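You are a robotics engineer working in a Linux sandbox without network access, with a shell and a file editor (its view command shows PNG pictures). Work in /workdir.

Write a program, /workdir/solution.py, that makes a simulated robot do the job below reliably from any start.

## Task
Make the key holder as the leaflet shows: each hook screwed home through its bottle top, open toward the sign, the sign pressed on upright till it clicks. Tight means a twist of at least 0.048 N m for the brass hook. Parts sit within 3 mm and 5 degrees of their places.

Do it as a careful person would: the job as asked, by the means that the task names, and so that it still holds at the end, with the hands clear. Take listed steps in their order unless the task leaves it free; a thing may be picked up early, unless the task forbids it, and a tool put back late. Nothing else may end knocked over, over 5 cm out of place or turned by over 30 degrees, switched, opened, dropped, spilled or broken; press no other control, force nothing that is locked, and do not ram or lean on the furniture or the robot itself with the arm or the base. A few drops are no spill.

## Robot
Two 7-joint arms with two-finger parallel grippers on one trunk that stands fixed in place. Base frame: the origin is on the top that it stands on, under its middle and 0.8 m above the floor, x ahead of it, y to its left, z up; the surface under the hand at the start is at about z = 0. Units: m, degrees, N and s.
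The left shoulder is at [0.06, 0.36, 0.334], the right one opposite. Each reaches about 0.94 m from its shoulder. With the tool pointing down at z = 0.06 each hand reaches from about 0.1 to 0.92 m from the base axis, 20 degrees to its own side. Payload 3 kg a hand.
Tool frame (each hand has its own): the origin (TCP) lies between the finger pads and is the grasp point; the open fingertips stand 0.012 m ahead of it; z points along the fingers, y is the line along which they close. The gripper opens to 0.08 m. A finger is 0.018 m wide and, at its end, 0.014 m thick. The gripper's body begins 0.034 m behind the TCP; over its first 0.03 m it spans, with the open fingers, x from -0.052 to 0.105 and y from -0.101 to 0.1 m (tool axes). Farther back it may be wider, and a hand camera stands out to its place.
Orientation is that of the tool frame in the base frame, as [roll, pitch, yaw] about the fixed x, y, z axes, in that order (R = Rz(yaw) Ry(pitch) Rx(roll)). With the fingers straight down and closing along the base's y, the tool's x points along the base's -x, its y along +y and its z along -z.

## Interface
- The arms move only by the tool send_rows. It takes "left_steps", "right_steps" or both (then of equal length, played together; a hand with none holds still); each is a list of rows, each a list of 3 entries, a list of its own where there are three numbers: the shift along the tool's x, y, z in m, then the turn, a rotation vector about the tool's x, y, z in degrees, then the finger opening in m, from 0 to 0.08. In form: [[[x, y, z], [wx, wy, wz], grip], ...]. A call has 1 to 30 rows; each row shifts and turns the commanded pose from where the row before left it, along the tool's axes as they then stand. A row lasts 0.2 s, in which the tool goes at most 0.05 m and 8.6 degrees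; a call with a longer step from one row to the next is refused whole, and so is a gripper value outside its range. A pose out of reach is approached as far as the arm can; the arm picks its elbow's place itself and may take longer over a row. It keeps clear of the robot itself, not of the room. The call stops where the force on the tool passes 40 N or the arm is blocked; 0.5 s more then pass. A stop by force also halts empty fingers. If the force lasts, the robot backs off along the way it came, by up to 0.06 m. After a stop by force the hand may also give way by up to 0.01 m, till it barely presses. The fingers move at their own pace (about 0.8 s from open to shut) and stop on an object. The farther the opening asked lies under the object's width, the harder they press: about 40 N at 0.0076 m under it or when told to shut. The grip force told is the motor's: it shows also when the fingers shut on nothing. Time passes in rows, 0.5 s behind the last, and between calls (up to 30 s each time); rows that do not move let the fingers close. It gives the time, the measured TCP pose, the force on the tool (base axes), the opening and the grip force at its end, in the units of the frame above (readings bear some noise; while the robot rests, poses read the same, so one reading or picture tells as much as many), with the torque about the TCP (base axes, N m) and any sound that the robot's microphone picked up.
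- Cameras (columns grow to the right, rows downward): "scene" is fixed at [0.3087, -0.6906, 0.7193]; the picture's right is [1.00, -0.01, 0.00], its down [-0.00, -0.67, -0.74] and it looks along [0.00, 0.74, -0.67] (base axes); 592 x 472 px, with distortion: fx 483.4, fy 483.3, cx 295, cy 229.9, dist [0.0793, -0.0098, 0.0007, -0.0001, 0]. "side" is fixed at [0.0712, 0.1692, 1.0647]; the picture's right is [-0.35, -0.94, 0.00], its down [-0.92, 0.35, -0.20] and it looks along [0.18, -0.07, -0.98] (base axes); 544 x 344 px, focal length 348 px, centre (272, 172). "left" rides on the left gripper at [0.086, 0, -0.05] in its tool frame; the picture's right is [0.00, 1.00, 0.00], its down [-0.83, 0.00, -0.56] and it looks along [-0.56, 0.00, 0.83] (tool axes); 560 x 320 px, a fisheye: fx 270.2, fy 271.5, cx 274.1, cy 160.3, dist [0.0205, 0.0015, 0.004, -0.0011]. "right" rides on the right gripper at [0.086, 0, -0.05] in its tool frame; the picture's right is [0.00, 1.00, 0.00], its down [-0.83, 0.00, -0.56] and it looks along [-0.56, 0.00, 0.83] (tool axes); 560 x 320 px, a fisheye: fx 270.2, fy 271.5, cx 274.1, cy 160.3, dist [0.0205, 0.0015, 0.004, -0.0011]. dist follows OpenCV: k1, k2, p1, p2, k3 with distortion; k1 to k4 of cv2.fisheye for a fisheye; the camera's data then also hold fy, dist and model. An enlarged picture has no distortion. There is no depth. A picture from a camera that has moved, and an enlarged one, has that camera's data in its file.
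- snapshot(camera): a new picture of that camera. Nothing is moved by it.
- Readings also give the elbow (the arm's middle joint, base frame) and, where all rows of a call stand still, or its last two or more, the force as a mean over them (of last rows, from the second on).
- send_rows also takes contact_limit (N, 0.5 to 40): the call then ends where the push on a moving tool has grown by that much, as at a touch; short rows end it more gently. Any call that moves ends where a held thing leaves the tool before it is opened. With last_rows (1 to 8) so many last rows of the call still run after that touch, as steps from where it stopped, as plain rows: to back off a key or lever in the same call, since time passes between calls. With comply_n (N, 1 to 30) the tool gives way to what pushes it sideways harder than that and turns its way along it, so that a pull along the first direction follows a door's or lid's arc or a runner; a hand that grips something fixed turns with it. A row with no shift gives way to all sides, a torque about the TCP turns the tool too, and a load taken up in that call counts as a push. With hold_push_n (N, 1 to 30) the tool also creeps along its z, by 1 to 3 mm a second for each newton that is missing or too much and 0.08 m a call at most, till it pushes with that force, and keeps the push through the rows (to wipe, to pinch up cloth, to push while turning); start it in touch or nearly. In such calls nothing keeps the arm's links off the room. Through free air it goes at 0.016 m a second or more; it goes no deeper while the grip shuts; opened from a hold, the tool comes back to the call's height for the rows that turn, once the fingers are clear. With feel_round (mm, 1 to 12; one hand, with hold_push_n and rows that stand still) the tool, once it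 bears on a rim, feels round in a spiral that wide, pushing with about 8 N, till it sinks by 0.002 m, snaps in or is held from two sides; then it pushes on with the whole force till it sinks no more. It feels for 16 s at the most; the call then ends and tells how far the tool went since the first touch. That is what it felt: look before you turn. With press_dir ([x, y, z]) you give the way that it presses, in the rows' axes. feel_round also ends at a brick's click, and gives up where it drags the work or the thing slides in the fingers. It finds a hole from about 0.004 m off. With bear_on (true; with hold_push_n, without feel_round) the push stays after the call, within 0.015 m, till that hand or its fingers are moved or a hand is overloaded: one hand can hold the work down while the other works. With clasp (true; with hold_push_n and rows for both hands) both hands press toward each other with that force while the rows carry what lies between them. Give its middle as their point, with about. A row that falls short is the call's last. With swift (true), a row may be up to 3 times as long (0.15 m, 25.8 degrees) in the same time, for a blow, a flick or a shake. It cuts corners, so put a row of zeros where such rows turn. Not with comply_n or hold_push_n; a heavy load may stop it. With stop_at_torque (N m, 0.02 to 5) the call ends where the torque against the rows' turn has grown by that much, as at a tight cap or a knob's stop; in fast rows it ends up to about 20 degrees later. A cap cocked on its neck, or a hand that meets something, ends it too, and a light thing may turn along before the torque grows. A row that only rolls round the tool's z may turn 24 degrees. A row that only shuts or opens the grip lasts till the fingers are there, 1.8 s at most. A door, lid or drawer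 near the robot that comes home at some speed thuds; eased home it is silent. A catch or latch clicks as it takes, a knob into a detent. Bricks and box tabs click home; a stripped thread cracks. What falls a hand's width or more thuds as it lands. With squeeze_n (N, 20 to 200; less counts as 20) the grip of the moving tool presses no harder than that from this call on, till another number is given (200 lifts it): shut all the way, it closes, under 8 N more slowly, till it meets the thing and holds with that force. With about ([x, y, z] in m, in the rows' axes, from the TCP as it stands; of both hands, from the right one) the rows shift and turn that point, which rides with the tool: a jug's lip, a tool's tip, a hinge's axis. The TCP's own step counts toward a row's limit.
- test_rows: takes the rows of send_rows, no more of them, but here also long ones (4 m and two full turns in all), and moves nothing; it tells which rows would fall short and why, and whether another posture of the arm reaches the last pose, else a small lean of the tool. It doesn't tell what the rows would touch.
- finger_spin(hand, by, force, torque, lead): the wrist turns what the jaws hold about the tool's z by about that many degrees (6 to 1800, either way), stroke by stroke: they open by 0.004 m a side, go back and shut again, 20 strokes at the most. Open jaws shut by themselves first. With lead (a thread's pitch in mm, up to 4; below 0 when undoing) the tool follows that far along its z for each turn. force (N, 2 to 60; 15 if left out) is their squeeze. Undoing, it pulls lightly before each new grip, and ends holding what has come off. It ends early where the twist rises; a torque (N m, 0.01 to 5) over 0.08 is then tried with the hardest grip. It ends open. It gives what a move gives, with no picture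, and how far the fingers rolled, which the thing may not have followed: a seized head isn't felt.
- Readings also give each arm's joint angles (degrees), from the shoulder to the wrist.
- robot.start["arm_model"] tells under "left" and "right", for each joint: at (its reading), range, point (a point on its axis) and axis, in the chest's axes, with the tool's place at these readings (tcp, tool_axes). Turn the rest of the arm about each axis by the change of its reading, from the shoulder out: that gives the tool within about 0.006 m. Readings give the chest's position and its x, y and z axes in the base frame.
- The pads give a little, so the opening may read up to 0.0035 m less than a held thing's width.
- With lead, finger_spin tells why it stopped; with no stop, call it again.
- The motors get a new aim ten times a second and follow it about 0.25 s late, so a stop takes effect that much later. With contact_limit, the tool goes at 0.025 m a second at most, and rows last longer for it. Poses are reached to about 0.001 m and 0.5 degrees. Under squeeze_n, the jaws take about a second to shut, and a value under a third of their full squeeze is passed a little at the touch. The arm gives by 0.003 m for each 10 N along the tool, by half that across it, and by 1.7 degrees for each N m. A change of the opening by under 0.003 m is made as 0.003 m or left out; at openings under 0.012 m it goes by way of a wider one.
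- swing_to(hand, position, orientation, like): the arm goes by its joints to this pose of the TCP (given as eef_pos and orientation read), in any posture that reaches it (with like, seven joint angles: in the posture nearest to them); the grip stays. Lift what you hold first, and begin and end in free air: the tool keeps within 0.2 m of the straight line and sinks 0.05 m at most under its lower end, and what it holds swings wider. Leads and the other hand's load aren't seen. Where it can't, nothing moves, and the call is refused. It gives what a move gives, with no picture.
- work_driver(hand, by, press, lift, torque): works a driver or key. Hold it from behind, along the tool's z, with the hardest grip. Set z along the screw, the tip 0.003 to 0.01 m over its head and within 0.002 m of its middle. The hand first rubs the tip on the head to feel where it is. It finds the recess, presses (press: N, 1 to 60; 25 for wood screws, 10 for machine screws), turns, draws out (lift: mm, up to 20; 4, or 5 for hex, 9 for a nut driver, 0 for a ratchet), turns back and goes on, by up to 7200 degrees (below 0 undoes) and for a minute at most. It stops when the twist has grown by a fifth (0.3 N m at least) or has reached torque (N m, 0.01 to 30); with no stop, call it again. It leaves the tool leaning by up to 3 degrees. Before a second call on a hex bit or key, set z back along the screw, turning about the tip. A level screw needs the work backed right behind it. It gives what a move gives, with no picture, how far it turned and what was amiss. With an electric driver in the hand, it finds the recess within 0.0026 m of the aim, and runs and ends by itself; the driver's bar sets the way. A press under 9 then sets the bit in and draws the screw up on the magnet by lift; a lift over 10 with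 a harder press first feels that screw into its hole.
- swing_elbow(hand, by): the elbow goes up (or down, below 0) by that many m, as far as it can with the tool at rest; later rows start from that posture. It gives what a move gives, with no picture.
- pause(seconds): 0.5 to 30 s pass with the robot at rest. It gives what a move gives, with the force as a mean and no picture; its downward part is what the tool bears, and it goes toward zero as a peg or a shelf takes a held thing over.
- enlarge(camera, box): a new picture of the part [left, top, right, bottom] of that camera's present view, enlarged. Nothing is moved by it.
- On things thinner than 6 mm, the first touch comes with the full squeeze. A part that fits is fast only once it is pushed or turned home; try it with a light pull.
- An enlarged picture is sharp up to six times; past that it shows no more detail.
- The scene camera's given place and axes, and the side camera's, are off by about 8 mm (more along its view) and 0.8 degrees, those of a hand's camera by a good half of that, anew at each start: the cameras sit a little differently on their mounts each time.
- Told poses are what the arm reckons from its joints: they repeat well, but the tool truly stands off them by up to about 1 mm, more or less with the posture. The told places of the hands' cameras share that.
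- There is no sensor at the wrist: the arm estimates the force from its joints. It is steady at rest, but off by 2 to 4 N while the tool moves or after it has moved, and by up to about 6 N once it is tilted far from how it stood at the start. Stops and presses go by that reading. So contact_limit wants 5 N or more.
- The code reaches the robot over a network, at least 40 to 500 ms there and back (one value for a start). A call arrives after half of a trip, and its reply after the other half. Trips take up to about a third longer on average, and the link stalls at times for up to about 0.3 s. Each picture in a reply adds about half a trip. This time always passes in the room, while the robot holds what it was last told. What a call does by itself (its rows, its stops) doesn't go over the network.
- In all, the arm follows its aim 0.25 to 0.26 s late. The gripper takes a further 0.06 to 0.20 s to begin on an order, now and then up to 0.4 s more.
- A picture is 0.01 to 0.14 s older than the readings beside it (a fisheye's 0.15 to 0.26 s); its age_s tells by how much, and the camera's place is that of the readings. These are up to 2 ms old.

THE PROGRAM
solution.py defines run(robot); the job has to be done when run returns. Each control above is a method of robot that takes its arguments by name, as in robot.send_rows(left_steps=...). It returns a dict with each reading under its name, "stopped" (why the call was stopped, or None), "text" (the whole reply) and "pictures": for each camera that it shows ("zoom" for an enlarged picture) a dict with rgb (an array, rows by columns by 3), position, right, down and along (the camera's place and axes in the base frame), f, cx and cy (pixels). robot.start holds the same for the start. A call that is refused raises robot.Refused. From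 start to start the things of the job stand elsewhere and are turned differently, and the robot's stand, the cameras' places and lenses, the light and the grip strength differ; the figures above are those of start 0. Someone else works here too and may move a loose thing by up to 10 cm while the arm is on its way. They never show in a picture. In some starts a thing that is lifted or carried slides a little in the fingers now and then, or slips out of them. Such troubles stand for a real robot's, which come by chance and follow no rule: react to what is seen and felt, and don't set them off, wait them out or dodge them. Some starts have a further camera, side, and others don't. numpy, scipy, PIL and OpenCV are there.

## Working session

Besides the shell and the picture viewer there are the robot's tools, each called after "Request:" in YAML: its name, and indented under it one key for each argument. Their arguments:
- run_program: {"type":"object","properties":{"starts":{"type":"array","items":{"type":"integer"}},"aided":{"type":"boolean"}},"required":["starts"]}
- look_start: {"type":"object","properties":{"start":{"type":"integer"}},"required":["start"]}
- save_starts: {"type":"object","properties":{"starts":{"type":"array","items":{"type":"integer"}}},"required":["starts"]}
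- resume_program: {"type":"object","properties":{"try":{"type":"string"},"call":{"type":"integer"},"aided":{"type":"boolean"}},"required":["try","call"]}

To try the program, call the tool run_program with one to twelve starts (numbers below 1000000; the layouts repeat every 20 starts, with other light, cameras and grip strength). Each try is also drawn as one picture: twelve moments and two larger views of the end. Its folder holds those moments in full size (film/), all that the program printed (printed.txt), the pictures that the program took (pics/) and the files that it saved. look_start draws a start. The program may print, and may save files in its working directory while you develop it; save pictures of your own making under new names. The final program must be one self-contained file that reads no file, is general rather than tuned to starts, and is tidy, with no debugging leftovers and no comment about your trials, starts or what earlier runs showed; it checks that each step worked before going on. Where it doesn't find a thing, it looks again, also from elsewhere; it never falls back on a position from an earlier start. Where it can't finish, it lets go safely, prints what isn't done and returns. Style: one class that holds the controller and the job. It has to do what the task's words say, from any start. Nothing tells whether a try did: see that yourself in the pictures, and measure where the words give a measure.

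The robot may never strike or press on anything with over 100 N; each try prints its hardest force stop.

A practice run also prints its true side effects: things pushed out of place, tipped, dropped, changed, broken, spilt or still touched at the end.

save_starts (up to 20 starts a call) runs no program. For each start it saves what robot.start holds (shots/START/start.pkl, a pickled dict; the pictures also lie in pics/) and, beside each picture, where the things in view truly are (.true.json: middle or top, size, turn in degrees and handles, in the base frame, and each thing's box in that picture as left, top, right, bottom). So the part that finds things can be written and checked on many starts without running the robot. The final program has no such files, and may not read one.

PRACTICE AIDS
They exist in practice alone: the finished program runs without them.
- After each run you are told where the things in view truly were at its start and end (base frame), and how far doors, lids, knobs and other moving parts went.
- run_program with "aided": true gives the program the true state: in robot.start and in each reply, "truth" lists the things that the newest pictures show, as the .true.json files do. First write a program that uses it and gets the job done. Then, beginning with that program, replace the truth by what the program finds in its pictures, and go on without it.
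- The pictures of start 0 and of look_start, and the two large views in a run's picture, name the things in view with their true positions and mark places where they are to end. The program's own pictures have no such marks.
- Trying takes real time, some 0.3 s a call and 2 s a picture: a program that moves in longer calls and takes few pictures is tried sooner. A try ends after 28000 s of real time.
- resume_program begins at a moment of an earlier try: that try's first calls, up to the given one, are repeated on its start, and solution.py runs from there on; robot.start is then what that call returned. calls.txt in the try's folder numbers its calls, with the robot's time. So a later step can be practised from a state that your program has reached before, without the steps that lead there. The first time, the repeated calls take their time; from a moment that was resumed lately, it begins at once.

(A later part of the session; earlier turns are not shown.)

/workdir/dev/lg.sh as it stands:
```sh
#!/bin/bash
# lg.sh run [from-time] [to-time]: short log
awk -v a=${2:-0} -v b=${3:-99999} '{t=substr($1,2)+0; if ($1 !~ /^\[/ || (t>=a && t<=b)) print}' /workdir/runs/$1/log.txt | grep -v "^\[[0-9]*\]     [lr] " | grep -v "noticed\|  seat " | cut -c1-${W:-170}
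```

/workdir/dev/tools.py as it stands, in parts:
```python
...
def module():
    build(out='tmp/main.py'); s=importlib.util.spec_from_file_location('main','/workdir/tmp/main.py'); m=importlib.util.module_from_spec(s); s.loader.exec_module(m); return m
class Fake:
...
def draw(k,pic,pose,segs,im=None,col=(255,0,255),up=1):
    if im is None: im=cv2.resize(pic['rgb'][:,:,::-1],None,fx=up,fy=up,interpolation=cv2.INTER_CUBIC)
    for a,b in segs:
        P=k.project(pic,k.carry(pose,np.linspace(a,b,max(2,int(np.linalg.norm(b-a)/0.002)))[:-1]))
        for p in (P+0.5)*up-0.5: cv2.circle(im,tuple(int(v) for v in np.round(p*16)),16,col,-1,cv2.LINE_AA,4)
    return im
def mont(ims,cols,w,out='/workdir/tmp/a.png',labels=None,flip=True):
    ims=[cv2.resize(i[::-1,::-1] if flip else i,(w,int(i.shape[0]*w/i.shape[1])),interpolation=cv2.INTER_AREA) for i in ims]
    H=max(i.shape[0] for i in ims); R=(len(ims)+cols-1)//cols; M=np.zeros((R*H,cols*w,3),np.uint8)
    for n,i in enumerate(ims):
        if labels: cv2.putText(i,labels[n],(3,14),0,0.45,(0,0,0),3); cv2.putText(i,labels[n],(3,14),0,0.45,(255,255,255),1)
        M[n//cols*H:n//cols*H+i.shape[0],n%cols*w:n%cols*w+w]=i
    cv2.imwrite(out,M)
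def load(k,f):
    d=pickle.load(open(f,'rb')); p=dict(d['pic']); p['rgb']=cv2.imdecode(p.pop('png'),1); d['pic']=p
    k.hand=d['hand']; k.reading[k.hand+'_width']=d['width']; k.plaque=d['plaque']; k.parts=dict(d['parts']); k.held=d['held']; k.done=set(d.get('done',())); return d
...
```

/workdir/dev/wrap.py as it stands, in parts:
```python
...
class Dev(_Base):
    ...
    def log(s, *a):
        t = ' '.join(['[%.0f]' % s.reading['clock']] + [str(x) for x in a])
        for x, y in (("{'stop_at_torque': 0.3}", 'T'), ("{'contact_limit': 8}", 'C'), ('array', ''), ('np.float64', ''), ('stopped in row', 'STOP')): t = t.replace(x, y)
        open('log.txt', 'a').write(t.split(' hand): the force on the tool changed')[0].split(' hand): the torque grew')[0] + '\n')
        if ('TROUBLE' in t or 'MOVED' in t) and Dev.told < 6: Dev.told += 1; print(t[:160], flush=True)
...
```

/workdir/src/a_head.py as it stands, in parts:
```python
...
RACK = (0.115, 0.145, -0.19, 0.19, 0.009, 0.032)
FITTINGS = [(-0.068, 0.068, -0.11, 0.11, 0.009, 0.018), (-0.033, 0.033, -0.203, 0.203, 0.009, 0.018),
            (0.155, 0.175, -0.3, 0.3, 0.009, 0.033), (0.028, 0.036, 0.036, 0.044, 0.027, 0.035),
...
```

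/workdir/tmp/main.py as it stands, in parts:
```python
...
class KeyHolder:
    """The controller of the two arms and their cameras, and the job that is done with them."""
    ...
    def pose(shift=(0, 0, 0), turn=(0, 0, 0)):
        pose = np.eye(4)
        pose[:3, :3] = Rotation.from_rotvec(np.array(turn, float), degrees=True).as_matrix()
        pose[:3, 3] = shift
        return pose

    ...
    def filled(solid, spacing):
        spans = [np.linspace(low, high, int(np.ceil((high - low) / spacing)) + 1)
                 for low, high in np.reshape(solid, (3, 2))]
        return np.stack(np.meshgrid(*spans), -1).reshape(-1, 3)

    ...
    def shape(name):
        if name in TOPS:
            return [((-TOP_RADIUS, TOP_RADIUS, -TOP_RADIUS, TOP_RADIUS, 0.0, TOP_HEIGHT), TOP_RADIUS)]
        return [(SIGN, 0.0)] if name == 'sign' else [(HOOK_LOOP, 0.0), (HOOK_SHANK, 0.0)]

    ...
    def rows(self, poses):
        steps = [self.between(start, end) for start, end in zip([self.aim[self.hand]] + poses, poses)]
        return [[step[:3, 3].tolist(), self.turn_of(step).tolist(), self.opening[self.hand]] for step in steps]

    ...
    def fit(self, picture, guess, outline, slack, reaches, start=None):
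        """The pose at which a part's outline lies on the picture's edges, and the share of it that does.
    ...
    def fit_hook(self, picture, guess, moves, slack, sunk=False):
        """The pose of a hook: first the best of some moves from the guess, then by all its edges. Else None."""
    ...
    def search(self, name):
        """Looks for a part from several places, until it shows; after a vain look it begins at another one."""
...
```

View /workdir/runs/024_start41/film.png

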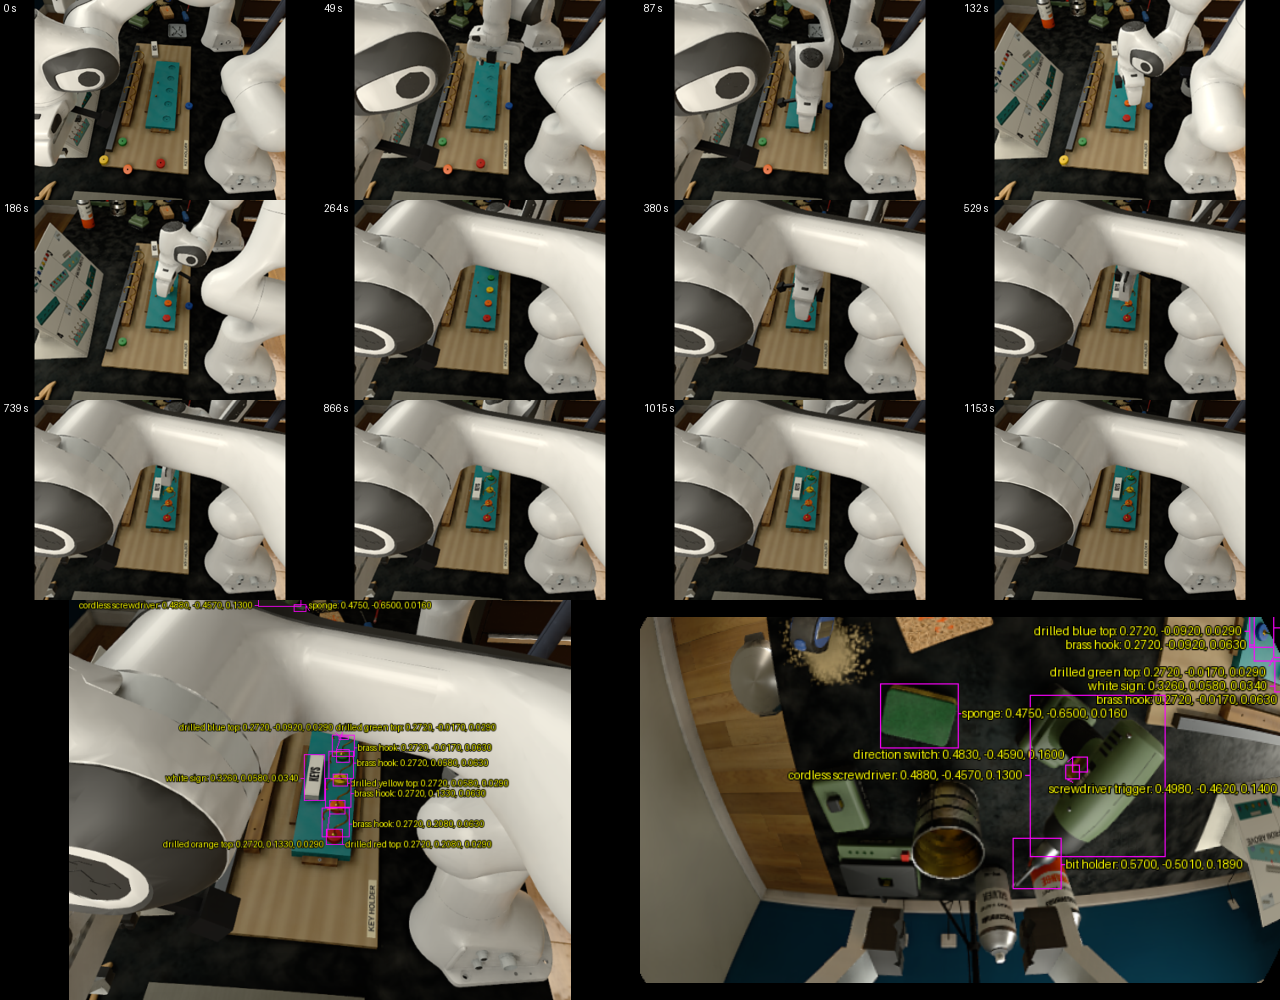

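```bash
cd /workdir && python3 - <<'EOF'
import re,glob,numpy as np
for f in sorted(glob.glob('runs/024*/log.txt')):
    t=open(f).read().split('\n'); out=[]
    for l in t:
        m=re.search(r'top (\w+) held.*slid \[(.*)\]',l)
        if m:
            v=np.array(m[2].split(),float)
            if np.abs(v).max()>1.8: out.append(f'{l.split()[0]} {m[1]} {v} '+re.search(r'tilt \S+',l)[0])
        m=re.search(r'hook held \(\(\[(.*?)\]\), \(\[(.*?)\]\)',l)
        if m:
            v=np.array(m[1].split(','),float); w=np.array(m[2].split(','),float)
            if np.abs(v).max()>1.2 or np.abs(w).max()>2: out.append(f'{l.split()[0]} hook {v} {w}')
        if 'NONE' in l or ' None share' in l or 'search' in l or 'seat None' in l: out.append(l[:90])
    n=sum('== ->' in l for l in t); fa=sum('== -> False' in l for l in t); pd=sum('put down' in l for l in t)
    nt=[l for l in t if 'noticed' in l]
    print(f[5:16],'goes',n,'false',fa,'putdown',pd,'noticed',len(nt)); [print('     ',o) for o in out]
EOF
awk '{t=substr($1,2)+0; if (t>=312 && t<=322) print}' runs/024_start51/log.txt | cut -c1-200
```

```text
024_start40 goes 14 false 1 putdown 1 noticed 9
024_start41 goes 14 false 1 putdown 0 noticed 7
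      [156]  search yellow
      [1001] blue [-1.8 -2.  -0. ] tilt 0.9
024_start45 goes 14 false 1 putdown 1 noticed 6
      [207] blue [0.1 4.5 0.7] tilt 7.4
      [434] hook [ 0.3 -0.8  1.7] [0.3 0.6 0.6]
      [580] hook [ 0.4 -0.7  1.4] [0.6 0.5 1.4]
024_start47 goes 14 false 1 putdown 1 noticed 8
      [368] hook [-1.3 -0.9 -0.8] [ 0.7 -0.2  0.3]
      [382] red [ 0.5 -2.  -0.1] tilt 1.2
      [554] orange [ 0.2 -2.1  0. ] tilt 0.8
      [881] green [-1.7 -2.6 -0.1] tilt 1.1
      [895] green [-0.5 -2.8 -0.1] tilt 1.1
      [909] green [-0.3 -2.5 -0. ] tilt 1.0
024_start49 goes 14 false 1 putdown 1 noticed 6
      [876] blue [ 2.3 -0.3  0. ] tilt 0.1
024_start50 goes 16 false 3 putdown 3 noticed 6
      [482] orange [ 0.7 -1.9 -0.1] tilt 1.0
      [625] yellow [ 0.1 -2.  -0. ] tilt 0.9
      [775] green [-0.4 -2.2 -0.1] tilt 1.0
      [926] hook [-0.4  1.3 -0.2] [-1.  -1.1  0.4]
024_start51 goes 15 false 2 putdown 0 noticed 9
      [236] green [ 0.2 -0.  -3.9] tilt 0.3
      [872] green [ 2.3 -0.3  0.1] tilt 0.0
      [1021] blue [ 2.4 -0.3  0.2] tilt 0.1
024_start53 goes 14 false 1 putdown 1 noticed 6
      [311] hook [ 0.5 -0.4  0.6] [ 0.5 -3.2 -0.7]
      [776] green [-0.8 -2.   0.1] tilt 0.4
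024_start55 goes 15 false 2 putdown 2 noticed 9
      [112] orange [-0.5  2.1 -0.7] tilt 4.9
      [258]  #38 sign  NONE truth None share -1.00
      [271]  #40 sign  NONE truth None share -1.00
      [271]  search sign
      [287]  #43 sign  NONE truth None share -1.00
      [289]  #45 sign  NONE truth None share -1.00
      [289]  search sign
      [704] hook [ 0.2 -1.3  0.2] [0.9 0.6 0.7]
      [1027] blue [-2.  -0.5 -0.1] tilt 0.6
024_start57 goes 16 false 3 putdown 3 noticed 6
      [830] hook [-0.9 -0.3  1.7] [-0.1 -0.9 -0.4]
024_start58 goes 16 false 3 putdown 3 noticed 6
024_start59 goes 15 false 2 putdown 2 noticed 6
      [216] green [-0.3  1.5 -2.6] tilt 0.8
      [735] green [-1.3 -2.2  0. ] tilt 0.6
      [879] blue [-0.9 -2.1  0. ] tilt 0.5
[312]  #47 sign  [ 198.8 -124.1   15.9] tilt 0.7 yaw -89.1 share 0.96
[318]     l 7 C at [ 200.2 -161.8   30.8] off [ 0.7 -0.2  6.1] F [1.3, -0.1, 0.1] w 0.0376 Tz 0.06 hd 90.7 STOP 7 (left
[320]     l 2 C at [ 200.1 -161.8   30.7] off [ 0.6 -0.2  6. ] F [0.3, -1.8, 0.3] w 0.0376 Tz -0.03 hd 90.9 STOP 2 (left
[321] TROUBLE RuntimeError('the fingers met something at the sign')
[321] == -> False
[321] == mount_sign sign call 183
[321]   refused 0 of 0 [] FAILED
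```

```bash
cd /workdir && python3 - <<'EOF'
import re,glob,numpy as np
for f in sorted(glob.glob('runs/024*/log.txt')):
    t=open(f).read().split('\n'); print(f[5:16])
    # per hook: number of strokes, final width, final yaw; noticed lines after the survey
    cur=None; rows=[]
    for l in t:
        if '== fix_hook' in l: cur=[l.split()[3],0,[],None,[]]; rows.append(cur)
        if cur and re.search(r'\] +[lr] \d+ T at',l):
            cur[1]+=1; cur[2].append(float(re.search(r' w (\S+)',l)[1])); cur[4].append(float(re.search(r'hd (\S+)',l)[1]))
        m=re.search(r"hook  \(.*'yaw (\S+)'\) share (\S+)",l)
        if cur and m: cur[3]=(m[1],m[2])
    print('   ',' | '.join(f'{r[0][:3]} n{r[1]} w{max(r[2])*1e3:.1f} hd{r[4][-1]:.0f} y{r[3][0]} s{r[3][1]}' for r in rows if r[2]))
    for l in t:
        if 'noticed' in l and int(l[1:l.index(']')])>75: print('      ',l[:100])
EOF
```

```text
024_start40
    red n12 w4.2 hd175 y-0.9 s0.90 | ora n11 w4.9 hd173 y-0.1 s0.94 | yel n11 w3.8 hd177 y-0.9 s0.84 | gre n14 w4.6 hd174 y-0.4 s0.92 | blu n11 w3.8 hd-3 y-0.1 s0.87
       [83]   noticed yellow [200.1 302.2  14.6] tilt 0.0
024_start41
    red n11 w4.7 hd174 y0.1 s0.86 | ora n12 w4.3 hd174 y0.6 s0.85 | yel n11 w5.1 hd173 y0.4 s0.82 | gre n11 w3.9 hd178 y-0.0 s0.81 | blu n11 w4.7 hd174 y-0.1 s0.88
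       [160]   noticed yellow [269.   42.6  33.3] tilt 0.0
024_start45
    red n11 w5.0 hd172 y0.5 s0.88 | ora n11 w4.2 hd175 y0.2 s0.88 | yel n11 w4.4 hd175 y0.1 s0.82 | gre n11 w4.8 hd174 y0.2 s0.84 | blu n12 w4.8 hd-6 y0.3 s0.68
024_start47
    red n14 w4.0 hd177 y-0.0 s0.84 | ora n14 w4.7 hd173 y-0.1 s0.88 | yel n11 w3.7 hd177 y-0.5 s0.82 | gre n11 w4.0 hd177 y-0.1 s0.86 | blu n11 w4.7 hd-7 y-0.5 s0.89
       [113]   noticed orange [288.  258.7  14.4] tilt 0.0
024_start49
    red n11 w4.6 hd174 y0.5 s0.83 | ora n11 w4.9 hd174 y0.7 s0.82 | yel n11 w4.2 hd176 y-0.2 s0.92 | gre n12 w4.9 hd-7 y0.0 s0.81 | blu n12 w4.6 hd-6 y-0.1 s0.80
024_start50
    red n12 w4.6 hd175 y-0.1 s0.87 | ora n12 w4.6 hd175 y0.5 s0.87 | yel n12 w3.8 hd177 y-0.1 s0.89 | gre n14 w4.6 hd174 y0.0 s0.87 | blu n11 w4.6 hd-6 y-0.0 s0.82
024_start51
    red n11 w4.8 hd-7 y0.0 s0.70 | ora n11 w4.4 hd-6 y0.0 s0.74 | yel n11 w4.8 hd-7 y-0.9 s0.73 | gre n11 w4.0 hd-4 y-0.0 s0.65 | blu n11 w4.8 hd-7 y-0.2 s0.60
024_start53
    red n11 w4.5 hd174 y-0.1 s0.83 | ora n11 w4.0 hd176 y-0.4 s0.83 | yel n12 w4.5 hd174 y-0.3 s0.77 | gre n12 w4.4 hd175 y-0.4 s0.82 | blu n11 w4.8 hd-7 y0.3 s0.80
024_start55
    red n12 w4.7 hd173 y0.5 s0.88 | ora n11 w5.1 hd173 y0.5 s0.88 | yel n13 w4.7 hd174 y0.6 s0.77 | gre n11 w5.1 hd173 y0.5 s0.88 | blu n11 w4.7 hd-6 y0.8 s0.77
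       [274]   noticed sign [ 260.2 -385.5    7.2] tilt 0.0 yaw 102.2
       [293]   noticed sign [ 280.7 -305.1   16.2] tilt 0.0 yaw 66.2
024_start57
    red n12 w4.0 hd176 y0.8 s0.70 | ora n12 w4.2 hd176 y0.7 s0.70 | yel n12 w3.5 hd-180 y-0.1 s0.70 | gre n11 w4.2 hd-4 y0.5 s0.69 | blu n11 w4.5 hd-6 y0.5 s0.87
024_start58
    red n13 w4.2 hd176 y-0.5 s0.84 | ora n11 w4.6 hd174 y-0.3 s0.87 | yel n12 w4.6 hd174 y-0.1 s0.85 | gre n12 w4.6 hd174 y-0.5 s0.86 | blu n12 w4.6 hd174 y0.1 s0.90
024_start59
    red n11 w4.6 hd175 y0.1 s0.93 | ora n11 w4.3 hd175 y-0.1 s0.86 | yel n11 w4.6 hd174 y-0.4 s0.84 | gre n11 w4.8 hd174 y-0.3 s0.85 | blu n11 w4.3 hd176 y-0.3 s0.88
```

```bash
cd /workdir && awk '/fix_hook yellow/{f=1} /fix_hook green/{f=0} f' runs/024_start57/log.txt | cut -c1-170; awk '/fix_hook green/{f=1} /fix_hook blue/{f=0} f' runs/024_start47/log.txt | cut -c1-170 | head -16; grep " hook" runs/024_start51/log.txt | cut -c1-150 | grep share
```

```text
[654] == fix_hook yellow hook call 325
[660]  #55 hook  (([ 0.3,  0.1, -0.1]), ([-0.3,  1.1,  0.2]), 'tip', ([423.3, -91.5,  10.1]), 'yaw 0.0') share 0.89 None
[664]     r 5 C at [425.  -91.4 104.8] off [-0.1 -0.5 -0.1] F [-3.2, -1.3, -1.5] w 0.0202 Tz 0.03 hd -0.2 
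[671]  #56 hook held (([-0.2, -1.1,  1. ]), ([ 0.6,  0.5, -0.7]), 'tip', ([ 271.7, -124.2,   47.2]), 'yaw -0.9') share 0.84 None
[671]  #57 top yellow held [273.1 -92.   28. ] tilt 0.9 share 0.82 slid [ 0.4 -1.5  0. ]
[678]     r 15 C at [273.2 -91.1 110. ] off [0.1 0.3 5.1] F [-2.3, -1.6, -1.8] w 0.0029 Tz 0.08 hd -0.4 STOP 14 (right
[694]     r 8 T at [272.8 -91.9 109. ] off [-0.2  0.   0.1] F [0.2, -0.7, -2.5] w 0.0033 Tz 0.12 hd -60.2 STOP 3 (right
[697]     r 6 T at [272.6 -91.5 108.9] off [-0.2  0.4 -0.1] F [0.3, 0.3, -3.4] w 0.0033 Tz -0.16 hd 171.4 
[707]     r 8 T at [272.6 -91.4 108.5] off [-0.4  0.5 -0.4] F [0.8, 1.0, -3.1] w 0.0032 Tz 0.1 hd 171.5 
[718]     r 8 T at [273.1 -91.2 108.6] off [ 0.1  0.7 -0.3] F [-0.8, -0.3, -0.5] w 0.0032 Tz -0.09 hd 171.7 
[728]     r 8 T at [273.3 -91.4 108.9] off [ 0.3  0.5 -0. ] F [-0.4, 0.1, -0.8] w 0.0032 Tz 0.01 hd 171.5 
[740]     r 8 T at [272.8 -91.5 108.2] off [-0.2  0.4 -0.7] F [-1.5, 0.6, -2.8] w 0.0032 Tz -0.03 hd 172.1 
[752]     r 8 T at [272.9 -91.3 108.9] off [-0.1  0.6 -0. ] F [-3.1, 0.2, -1.0] w 0.0033 Tz -0.17 hd 171.6 
[762]     r 8 T at [272.8 -91.7 108.4] off [-0.2  0.2 -0.5] F [-0.6, 0.6, -3.9] w 0.0032 Tz 0.08 hd 172.0 
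[774]     r 8 T at [272.9 -91.5 108.6] off [-0.1  0.4 -0.3] F [-0.8, -1.2, -1.4] w 0.0033 Tz -0.05 hd 171.7 
[785]     r 8 T at [272.7 -91.5 108.3] off [-0.3  0.4 -0.6] F [0.8, 1.0, 0.1] w 0.0033 Tz -0.07 hd 171.8 
[795]     r 8 T at [273.2 -91.2 108.5] off [ 0.2  0.7 -0.4] F [-1.2, 1.6, -1.9] w 0.0033 Tz -0.19 hd 171.6 
[806]     r 8 T at [273.  -91.  108.8] off [ 0.   0.9 -0.1] F [-1.9, 0.3, -2.7] w 0.0035 Tz 0.1 hd -179.8 STOP 8 (right
[810]  #58 hook  (([0.4, 0.9, 0. ]), ([-0.2, -0.6,  0.1]), 'tip', ([274.3, -91.5,  12.2]), 'yaw -0.1') share 0.70 None
[810] == -> True
[862] == fix_hook green hook call 383
[869]  #55 hook  (([-1. , -1.1, -0.2]), ([-0.1,  0.4,  0.2]), 'tip', ([423.3, -66.3,  10.3]), 'yaw 0.2') share 0.91 None
[875]     r 5 C at [424.5 -66.4 105.4] off [ 0.5 -0.3  0.3] F [-0.8, -0.3, 1.3] w 0.0198 Tz -0.08 hd 0.1 
[881]  #56 hook held (([-0.7, -1.1,  0.1]), ([ 0.5, -0.1,  0.5]), 'tip', ([273. , -32.1,  46.9]), 'yaw 0.4') share 0.91 None
[881]  #57 top green held [271.2 -67.5  28.3] tilt 1.1 share 0.82 slid [-1.7 -2.6 -0.1]
[889]     r 14 C at [273.1 -67.  116.3] off [ 0.7 -0.2  9.7] F [0.5, 1.0, 1.9] w 0.0031 Tz -0.01 hd 0.0 STOP 12 (right
[891]     r 5 C at [272.2 -66.7 116.3] off [-0.2  0.1  9.7] F [1.6, -0.1, 1.5] w 0.0031 Tz -0.05 hd 0.0 STOP 3 (right
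[895]  #58 hook held (([-0.3, -0.4, -0.7]), ([-0.1, -0.3,  0.7]), 'tip', ([271.4, -35.9,  46.4]), 'yaw 0.6') share 0.88 None
[895]  #59 top green held [272.4 -67.7  28.3] tilt 1.1 share 0.84 slid [-0.5 -2.8 -0.1]
[903]     r 15 C at [274.2 -66.  116.1] off [0.3 0.6 8.9] F [0.1, 1.0, 2.0] w 0.0031 Tz -0.09 hd -0.1 STOP 13 (right
[905]     r 5 C at [274.2 -66.6 116. ] off [ 0.3 -0.   8.8] F [-1.8, -1.0, 0.7] w 0.0031 Tz -0.15 hd -0.1 STOP 3 (right
[909]  #60 hook held (([-0.5,  0. , -0. ]), ([-0.4, -0.2,  0.8]), 'tip', ([271.6, -35.1,  46.7]), 'yaw 0.7') share 0.90 None
[909]  #61 top green held [272.6 -67.5  28.3] tilt 1.0 share 0.84 slid [-0.3 -2.5 -0. ]
[918]     r 15 C at [275.4 -65.4 115. ] off [-0.7  1.   7.7] F [-0.9, -1.1, -1.1] w 0.0031 Tz -0.02 hd 0.0 STOP 14 (right
[920]     r 4 C at [274.9 -66.5 109.6] off [-1.2 -0.1  2.3] F [-2.9, 0.7, 1.9] w 0.0031 Tz 0.02 hd 0.2 STOP 4 (right
[938]     r 8 T at [273.3 -66.6 108.8] off [ 0.8  0.9 -0.6] F [2.1, 3.2, 0.9] w 0.0031 Tz -0.07 hd 172.0 
[400]  #58 hook  (([0. , 0.3, 0.4]), ([ 0.1, -0.6,  0.3]), 'tip', ([426.3, 109.7,  11.3]), 'yaw 0.1') share 0.91 None
[410]  #59 hook held (([ 0.2, -0.2, -0.3]), ([-0. , -0.6,  0.2]), 'tip', ([274.4,  76.3,  47.7]), 'yaw 0.3') share 0.82 None
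[423]  #61 hook held (([ 0. , -0.1,  0.1]), ([ 0.1,  0.5, -0.2]), 'tip', ([272.1,  75.8,  48.2]), 'yaw -0.2') share 0.82 None
[552]  #63 hook  (([-0.1, -0.6,  0.2]), ([0. , 0.8, 0.2]), 'tip', ([271.7, 108.3,  13. ]), 'yaw 0.0') share 0.70 None
[559]  #64 hook  (([0.4, 0.1, 0.3]), ([ 0.1, -0.5,  0.1]), 'tip', ([426.4,  34.5,  11.2]), 'yaw -0.1') share 0.85 None
[569]  #65 hook held (([-0.4, -0.6,  0.7]), ([ 0.4, -0.5,  0.7]), 'tip', ([274.1,   1. ,  48.1]), 'yaw 0.5') share 0.87 None
[704]  #67 hook  (([-0.2, -0.2,  0.1]), ([-0. ,  0.7,  0.2]), 'tip', ([271.9,  32.9,  13. ]), 'yaw 0.0') share 0.74 None
[710]  #68 hook  (([ 0.2, -0.1,  0.3]), ([ 0.1, -0.7, -0.2]), 'tip', ([426.3, -40.7,  11.2]), 'yaw -0.4') share 0.84 None
[720]  #69 hook held (([-0.5, -0.5,  0.9]), ([ 0.3, -0.7,  0. ]), 'tip', ([273.5, -73.1,  48. ]), 'yaw -0.2') share 0.85 None
[856]  #71 hook  (([-1.1, -0. ,  0.1]), ([ 0.2,  0.8, -0.8]), 'tip', ([271.9, -41.1,  13. ]), 'yaw -0.9') share 0.73 None
[862]  #72 hook  (([ 0.5, -0.2,  0.4]), ([ 0.1, -0.7, -0. ]), 'tip', ([ 426.2, -115.8,   11.3]), 'yaw -0.2') share 0.91 None
[872]  #73 hook held (([ 0.2, -0.5,  1. ]), ([ 0.5, -0.4,  0. ]), 'tip', ([272.6, -82. ,  48.7]), 'yaw -0.2') share 0.86 None
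[1005]  #75 hook  (([-1.3, -0.8,  0.2]), ([0.3, 0.7, 0.2]), 'tip', ([ 272.4, -115.9,   13.1]), 'yaw -0.0') share 0.65 None
[1011]  #76 hook  (([ 1. , -0.1,  0.4]), ([ 0. , -0.6, -0. ]), 'tip', ([ 426.4, -190.8,   11.3]), 'yaw -0.2') share 0.91 None
[1021]  #77 hook held (([-0.7, -0. ,  0.6]), ([ 0. , -0.9,  0.3]), 'tip', ([ 273. , -157.5,   48.2]), 'yaw 0.1') share 0.88 None
[1155]  #79 hook  (([-1.2, -0.4,  0.1]), ([ 0.4,  1.2, -0. ]), 'tip', ([ 271.6, -190.4,   13. ]), 'yaw -0.2') share 0.60 None
```

```bash
cd /workdir && W=200 dev/lg.sh 024_start55 245 330; grep "noticed sign" runs/024_start55/log.txt; ls runs/024_start55/d*wide* | tr '\n' ' '; cat dev/sh.py
```

```text
[246]  #36 top blue  [ 272.6 -139.6   29.9] tilt 1.1 share 1.00 
[246] == -> True
[246] == mount_sign sign call 151
[258]  #38 sign  NONE truth None share -1.00
[271]  #40 sign  NONE truth None share -1.00
[271]  search sign
[287]  #43 sign  NONE truth None share -1.00
[289]  #45 sign  NONE truth None share -1.00
[289]  search sign
[300]  #48 sign  [ 277.9 -306.1   15.5] tilt 0.7 yaw 65.2 share 0.85
[310]  picked sign left tilt 1 lean 0 heading 65 w 0.0293
[310]  put down
[325] == -> False
[325] == mount_sign sign call 185
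[25]   noticed sign [ 281.3 -304.7   15.5] tilt 0.0 yaw 66.3
[50]   noticed sign [ 260.6 -388.9    7.2] tilt 0.0 yaw 102.2
[274]   noticed sign [ 260.2 -385.5    7.2] tilt 0.0 yaw 102.2
[293]   noticed sign [ 280.7 -305.1   16.2] tilt 0.0 yaw 66.2
runs/024_start55/d001_wide.pkl runs/024_start55/d002_wide.pkl runs/024_start55/d003_wide.pkl runs/024_start55/d007_wide.pkl runs/024_start55/d009_wide.pkl runs/024_start55/d013_wide.pkl runs/024_start55/d015_wide.pkl runs/024_start55/d019_wide.pkl runs/024_start55/d021_wide.pkl runs/024_start55/d023_wide.pkl runs/024_start55/d027_wide.pkl runs/024_start55/d029_wide.pkl runs/024_start55/d031_wide.pkl runs/024_start55/d035_wide.pkl runs/024_start55/d037_wide.pkl runs/024_start55/d039_wide.pkl runs/024_start55/d041_wide.pkl runs/024_start55/d042_wide.pkl runs/024_start55/d044_wide.pkl runs/024_start55/d046_wide.pkl runs/024_start55/d047_wide.pkl runs/024_start55/d049_wide.pkl runs/024_start55/d053_wide.pkl import sys; sys.path.insert(0,'/workdir/dev')
from tools import *
# usage: sh.py cols width rundir nums...
a=sys.argv[1:]; F=[]
for x in a[2:]:
    if not x.isdigit(): D=x; continue
    F+=sorted(glob.glob(f'/workdir/runs/{D}/d{int(x):03d}_*.pkl'))
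show(F,int(a[0]),int(a[1]))
```

```bash
cd /workdir && python3 dev/sh.py 2 700 024_start55 1 2 41 46 && cp tmp/a.png tmp/b.png && python3 dev/sh.py 4 380 024_start51 75 79 63 76 && python3 - <<'EOF'
import cv2,numpy as np
a=cv2.imread('/workdir/tmp/b.png'); b=cv2.imread('/workdir/tmp/a.png'); b=cv2.resize(b,(a.shape[1],b.shape[0]*a.shape[1]//b.shape[1])); cv2.imwrite('/workdir/tmp/a.png',np.vstack([a,b]))
EOF
python3 - <<'EOF'
import re,glob
for f in sorted(glob.glob('/workdir/runs/02[34]*/log.txt')):
    t=open(f).read().split('== fix_hook')[1:]
    print(f[14:25],[ (s.count('hook held'), re.findall(r'C at .*? off \[(.*?)\]',s)[-1].split()) for s in t])
EOF
```

```text
023_start23 [(1, ['0.3', '-0.4', '4.1']), (1, ['0.1', '0.1', '3.8']), (1, ['0.6', '0.', '5.']), (1, ['-1.', '0.5', '4.']), (1, ['-1.6', '-0.3', '5.8'])]
023_start28 [(3, ['-0.', '-0.2', '4.9']), (1, ['0.7', '0.3', '5.2']), (1, ['0.4', '-0.3', '5.3']), (1, ['-0.9', '0.1', '5.3']), (1, ['0.2', '-0.5', '4.5'])]
023_start31 []
023_start32 [(1, ['0.4', '-1.3', '5.9']), (1, ['0.5', '-1.', '5.4']), (1, ['0.1', '-0.7', '5.5']), (1, ['-0.', '-1.', '5.6']), (2, ['0.1', '-0.5', '5.7'])]
024_start40 [(1, ['-1.', '-0.2', '4.3']), (1, ['0.4', '-0.6', '5.1']), (1, ['0.7', '0.2', '4.8']), (1, ['-0.1', '0.2', '4.9']), (1, ['-0.', '0.3', '4.6'])]
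024_start41 [(1, ['0.5', '-0.3', '4.8']), (1, ['0.8', '0.4', '4.9']), (1, ['1.3', '0.5', '5.2']), (1, ['0.5', '0.', '4.5']), (1, ['0.6', '0.7', '4.8'])]
024_start45 [(1, ['0.7', '-0.1', '5.1']), (1, ['0.6', '-0.', '5.']), (1, ['1.', '-0.', '5.5']), (1, ['0.7', '-0.2', '4.9']), (1, ['0.1', '0.2', '3.6'])]
024_start47 [(2, ['-1.9', '0.2', '3.1']), (1, ['-0.6', '-0.', '4.4']), (1, ['-0.1', '0.3', '4.2']), (3, ['-1.2', '-0.1', '2.3']), (1, ['-1.1', '0.2', '4.8'])]
024_start49 [(1, ['0.2', '0.1', '5.1']), (1, ['0.2', '-0.3', '5.']), (1, ['-0.6', '-0.3', '5.']), (1, ['-0.6', '0.1', '4.3']), (1, ['-0.7', '-0.3', '3.9'])]
024_start50 [(1, ['0.1', '0.5', '5.4']), (1, ['-0.', '0.8', '5.']), (1, ['-0.1', '0.6', '4.8']), (1, ['0.1', '0.7', '4.9']), (1, ['-0.6', '1.1', '4.5'])]
024_start51 [(2, ['0.4', '0.7', '4.1']), (1, ['0.', '0.8', '4.9']), (1, ['-0.8', '0.1', '5.']), (1, ['-0.8', '-0.5', '5.3']), (1, ['-1.1', '-0.5', '5.1'])]
024_start53 [(1, ['0.2', '0.2', '5.2']), (1, ['0.6', '0.3', '4.7']), (1, ['0.4', '0.3', '5.1']), (1, ['-0.1', '0.5', '4.9']), (1, ['-0.5', '0.8', '4.8'])]
024_start55 [(1, ['0.3', '0.2', '4.9']), (1, ['0.6', '-0.6', '4.4']), (1, ['-0.1', '-0.4', '4.2']), (1, ['-0.', '-0.6', '4.3']), (1, ['-0.3', '-0.1', '3.2'])]
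024_start57 [(1, ['0.3', '0.8', '4.5']), (1, ['0.6', '0.2', '5.3']), (1, ['0.1', '0.3', '5.1']), (1, ['-0.9', '-0.3', '5.8']), (2, ['-0.9', '-0.6', '5.8'])]
024_start58 [(1, ['-0.6', '0.2', '4.1']), (2, ['-0.3', '0.5', '4.1']), (1, ['-0.6', '0.2', '3.5']), (1, ['-0.1', '0.5', '4.6']), (1, ['0.', '0.2', '4.2'])]
024_start59 [(1, ['-0.6', '-0.3', '5.2']), (1, ['0.1', '-0.', '5.5']), (1, ['0.5', '0.3', '4.7']), (1, ['0.2', '-0.2', '5.1']), (1, ['0.2', '0.1', '4.7'])]
```

View /workdir/tmp/a.png

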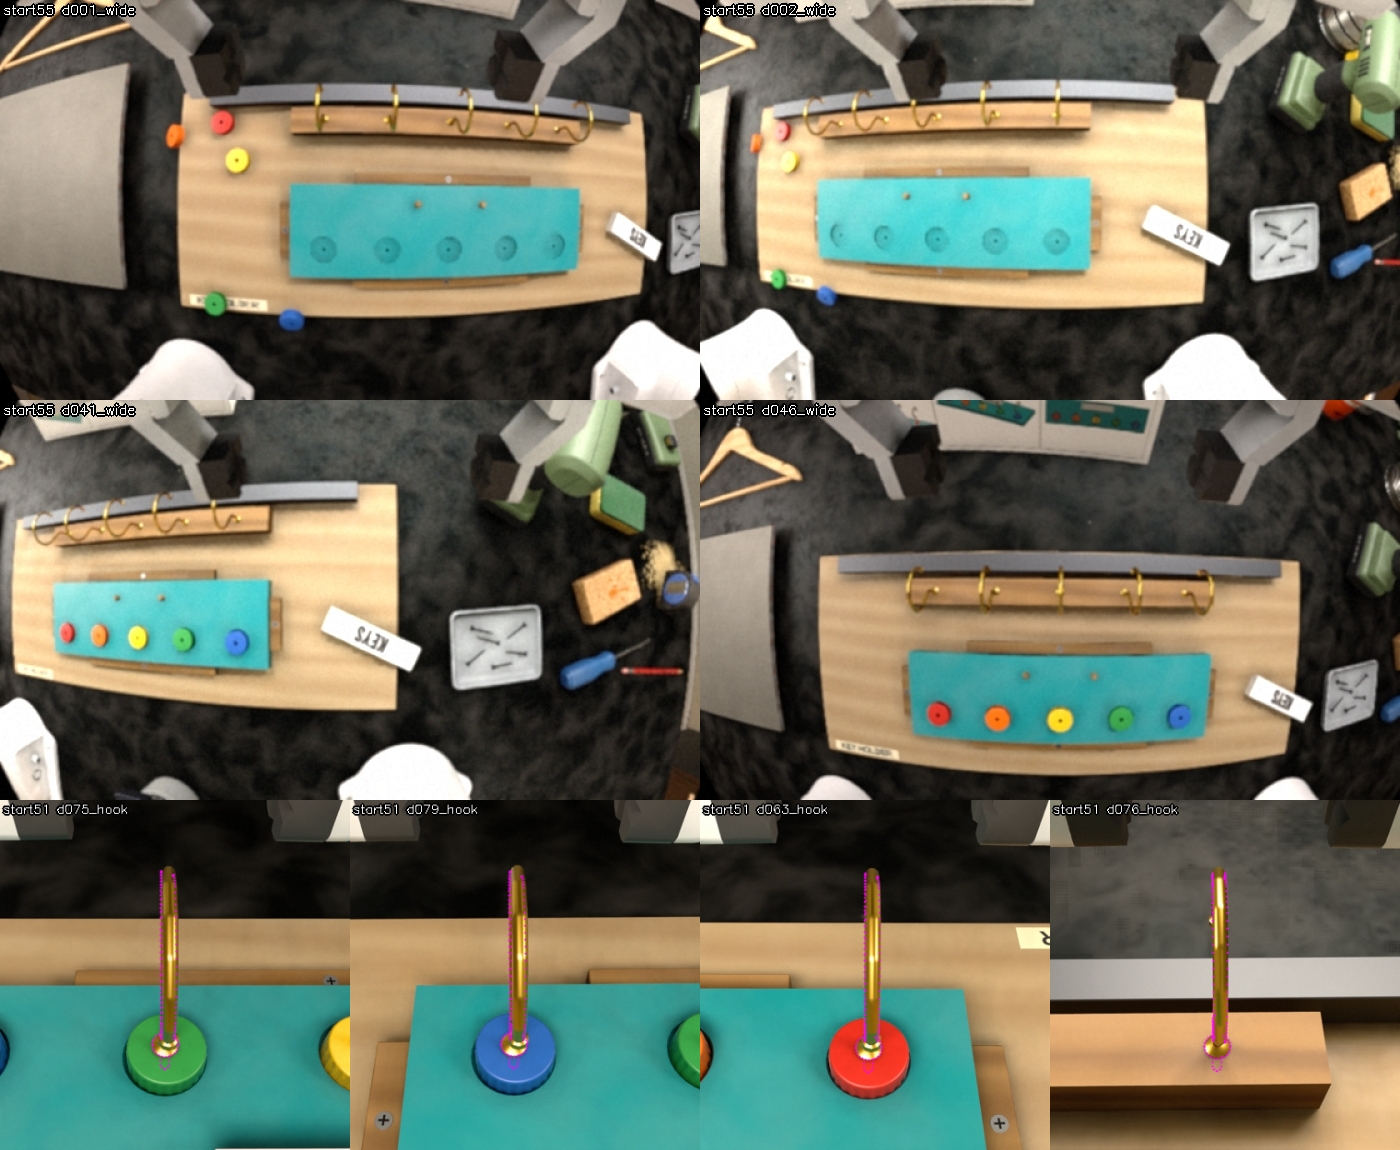

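```bash
cd /workdir && sed -i 's/(-0.068, 0.068, -0.11, 0.11, 0.009, 0.018)/(-0.068, 0.068, -0.114, 0.114, 0.009, 0.018)/' src/a_head.py && cat > tmp/t17.py <<'EOF'
import sys; sys.path.insert(0,'/workdir/dev')
from tools import *
m=module(); k=m.KeyHolder(Fake(11)); ims=[];lab=[]
def box(s):
    c=k.filled(s,9); return np.array([(a,b) for i,a in enumerate(c) for b in c[i+1:] if (np.abs(a-b)>1e-9).sum()==1])
for f in ('024_start51/d046_wide','024_start51/d075_hook','024_start51/d076_hook','024_start51/d079_hook'):
    d=load(k,'runs/'+f+'.pkl'); p=d['pic']; im=None
    up=2 if 'wide' in f else 1
    for s in m.FITTINGS+[m.PLAQUE]:
        im=draw(k,p,k.plaque,[(a,b) for a,b in box(s)],im,up=up)
    if 'wide' in f: im=im[:,240:880]
    ims.append(im); lab.append(f)
mont(ims,2,620,labels=lab)
# negatives for the hook fit
shares=[]; fit=k.fit
def f2(*a,**kw):
    r=fit(*a,**kw); shares.append(r[1]); return r
k.fit=f2
out=[]
for f in sorted(glob.glob('runs/024_start5[17]/d*_hook.pkl')):
    d=load(k,f); 
    if d['held']: continue
    g,mv,sl,sunk=d['args']; row=[]
    for sh in (0,0.014,-0.014):
        shares.clear(); k.fit_hook(d['pic'],g@k.pose((0,sh,0)),mv,sl,sunk); row.append(round(shares[-1],2))
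    shares.clear(); k.fit_hook(d['pic'],g@k.pose(turn=(0,0,180)),mv,sl,sunk); row.append(round(shares[-1],2))
    out.append(row)
print(np.array(out).T)
EOF
python3 tmp/t17.py; cat tmp/t14.py
```

```text
[[0.91 0.7  0.85 0.74 0.84 0.73 0.91 0.65 0.91 0.6  0.87 0.7  0.73 0.7
  0.89 0.7  0.74 0.69 0.94 0.87]
 [0.06 0.08 0.1  0.1  0.06 0.15 0.05 0.08 0.09 0.12 0.05 0.16 0.02 0.15
  0.06 0.14 0.12 0.08 0.13 0.06]
 [0.09 0.09 0.09 0.09 0.17 0.12 0.07 0.11 0.05 0.09 0.06 0.11 0.12 0.22
  0.04 0.15 0.02 0.09 0.05 0.07]
 [0.93 0.76 0.87 0.82 0.81 0.72 0.93 0.73 0.88 0.67 0.9  0.79 0.76 0.89
  0.9  0.78 0.77 0.75 0.93 0.85]]
import sys; sys.path.insert(0,'/workdir/dev')
from tools import *
m=module(); k=m.KeyHolder(Fake())
import time
R=[];F=[];t0=time.time()
files=sorted(glob.glob('/workdir/runs/0*/d*_wide.pkl'))
files=[f for f in files if f.split('/')[-2][:3]>=sys.argv[1]]
for f in files:
    try: d=load(k,f)
    except Exception as e: continue
    p=d['pic']
    if not d.get('truth') or 'eye' not in p: continue
    step=0.002
    if p['eye'][2,3]<0.35: continue
    view,cells=k.plan_view(p,k.plaque@k.pose((0.025,0,0.018)),(0.48,0.94),step); eye=p['eye'][:3,3]
    view[(np.linalg.norm(cells-eye,axis=2)>2.4*eye[2])|~k.in_view(p,cells)]=0
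    T=[t for t in d['truth'] if 'sign' in t['name'] and 'centre' in t]
    s,pt,h=k.spot_sign(view,cells,step); tag=f.split('/')[-2].replace('_start','s')+' '+f.split('/')[-1][1:4]
    e=9
    if T:
        t=T[0]; C=np.array(t['centre'])+(0,0,0.007); Cp=eye+(C-eye)*(eye[2]-0.018)/(eye[2]-C[2])
        if pt is not None: e=np.linalg.norm((pt-Cp)[:2])
        P=k.carry(k.pose(C,(0,0,t['yaw'])),[(0.07,0,0),(-0.07,0,0),(0,0,0)])
        if k.in_view(p,P).all() and (np.linalg.norm(P-eye,axis=1)<2.3*eye[2]).all(): R.append((round(float(s),2) if e<0.02 else 0,tag,round(float(e)*1e3,1),round(float((h-t['yaw']+90)%180-90))))
    if e>0.02 and pt is not None: F.append((round(float(s),2),tag,np.round(pt[:2],2).tolist()))
print(len(R),sorted(R)[:10],np.percentile([r[0] for r in R],[10,50]),np.percentile([r[2] for r in R],[50,90]),np.percentile([abs(r[3]) for r in R],[50,90]))
print('false',len(F),sorted(F,reverse=True)[:8],(time.time()-t0)/len(files))
```

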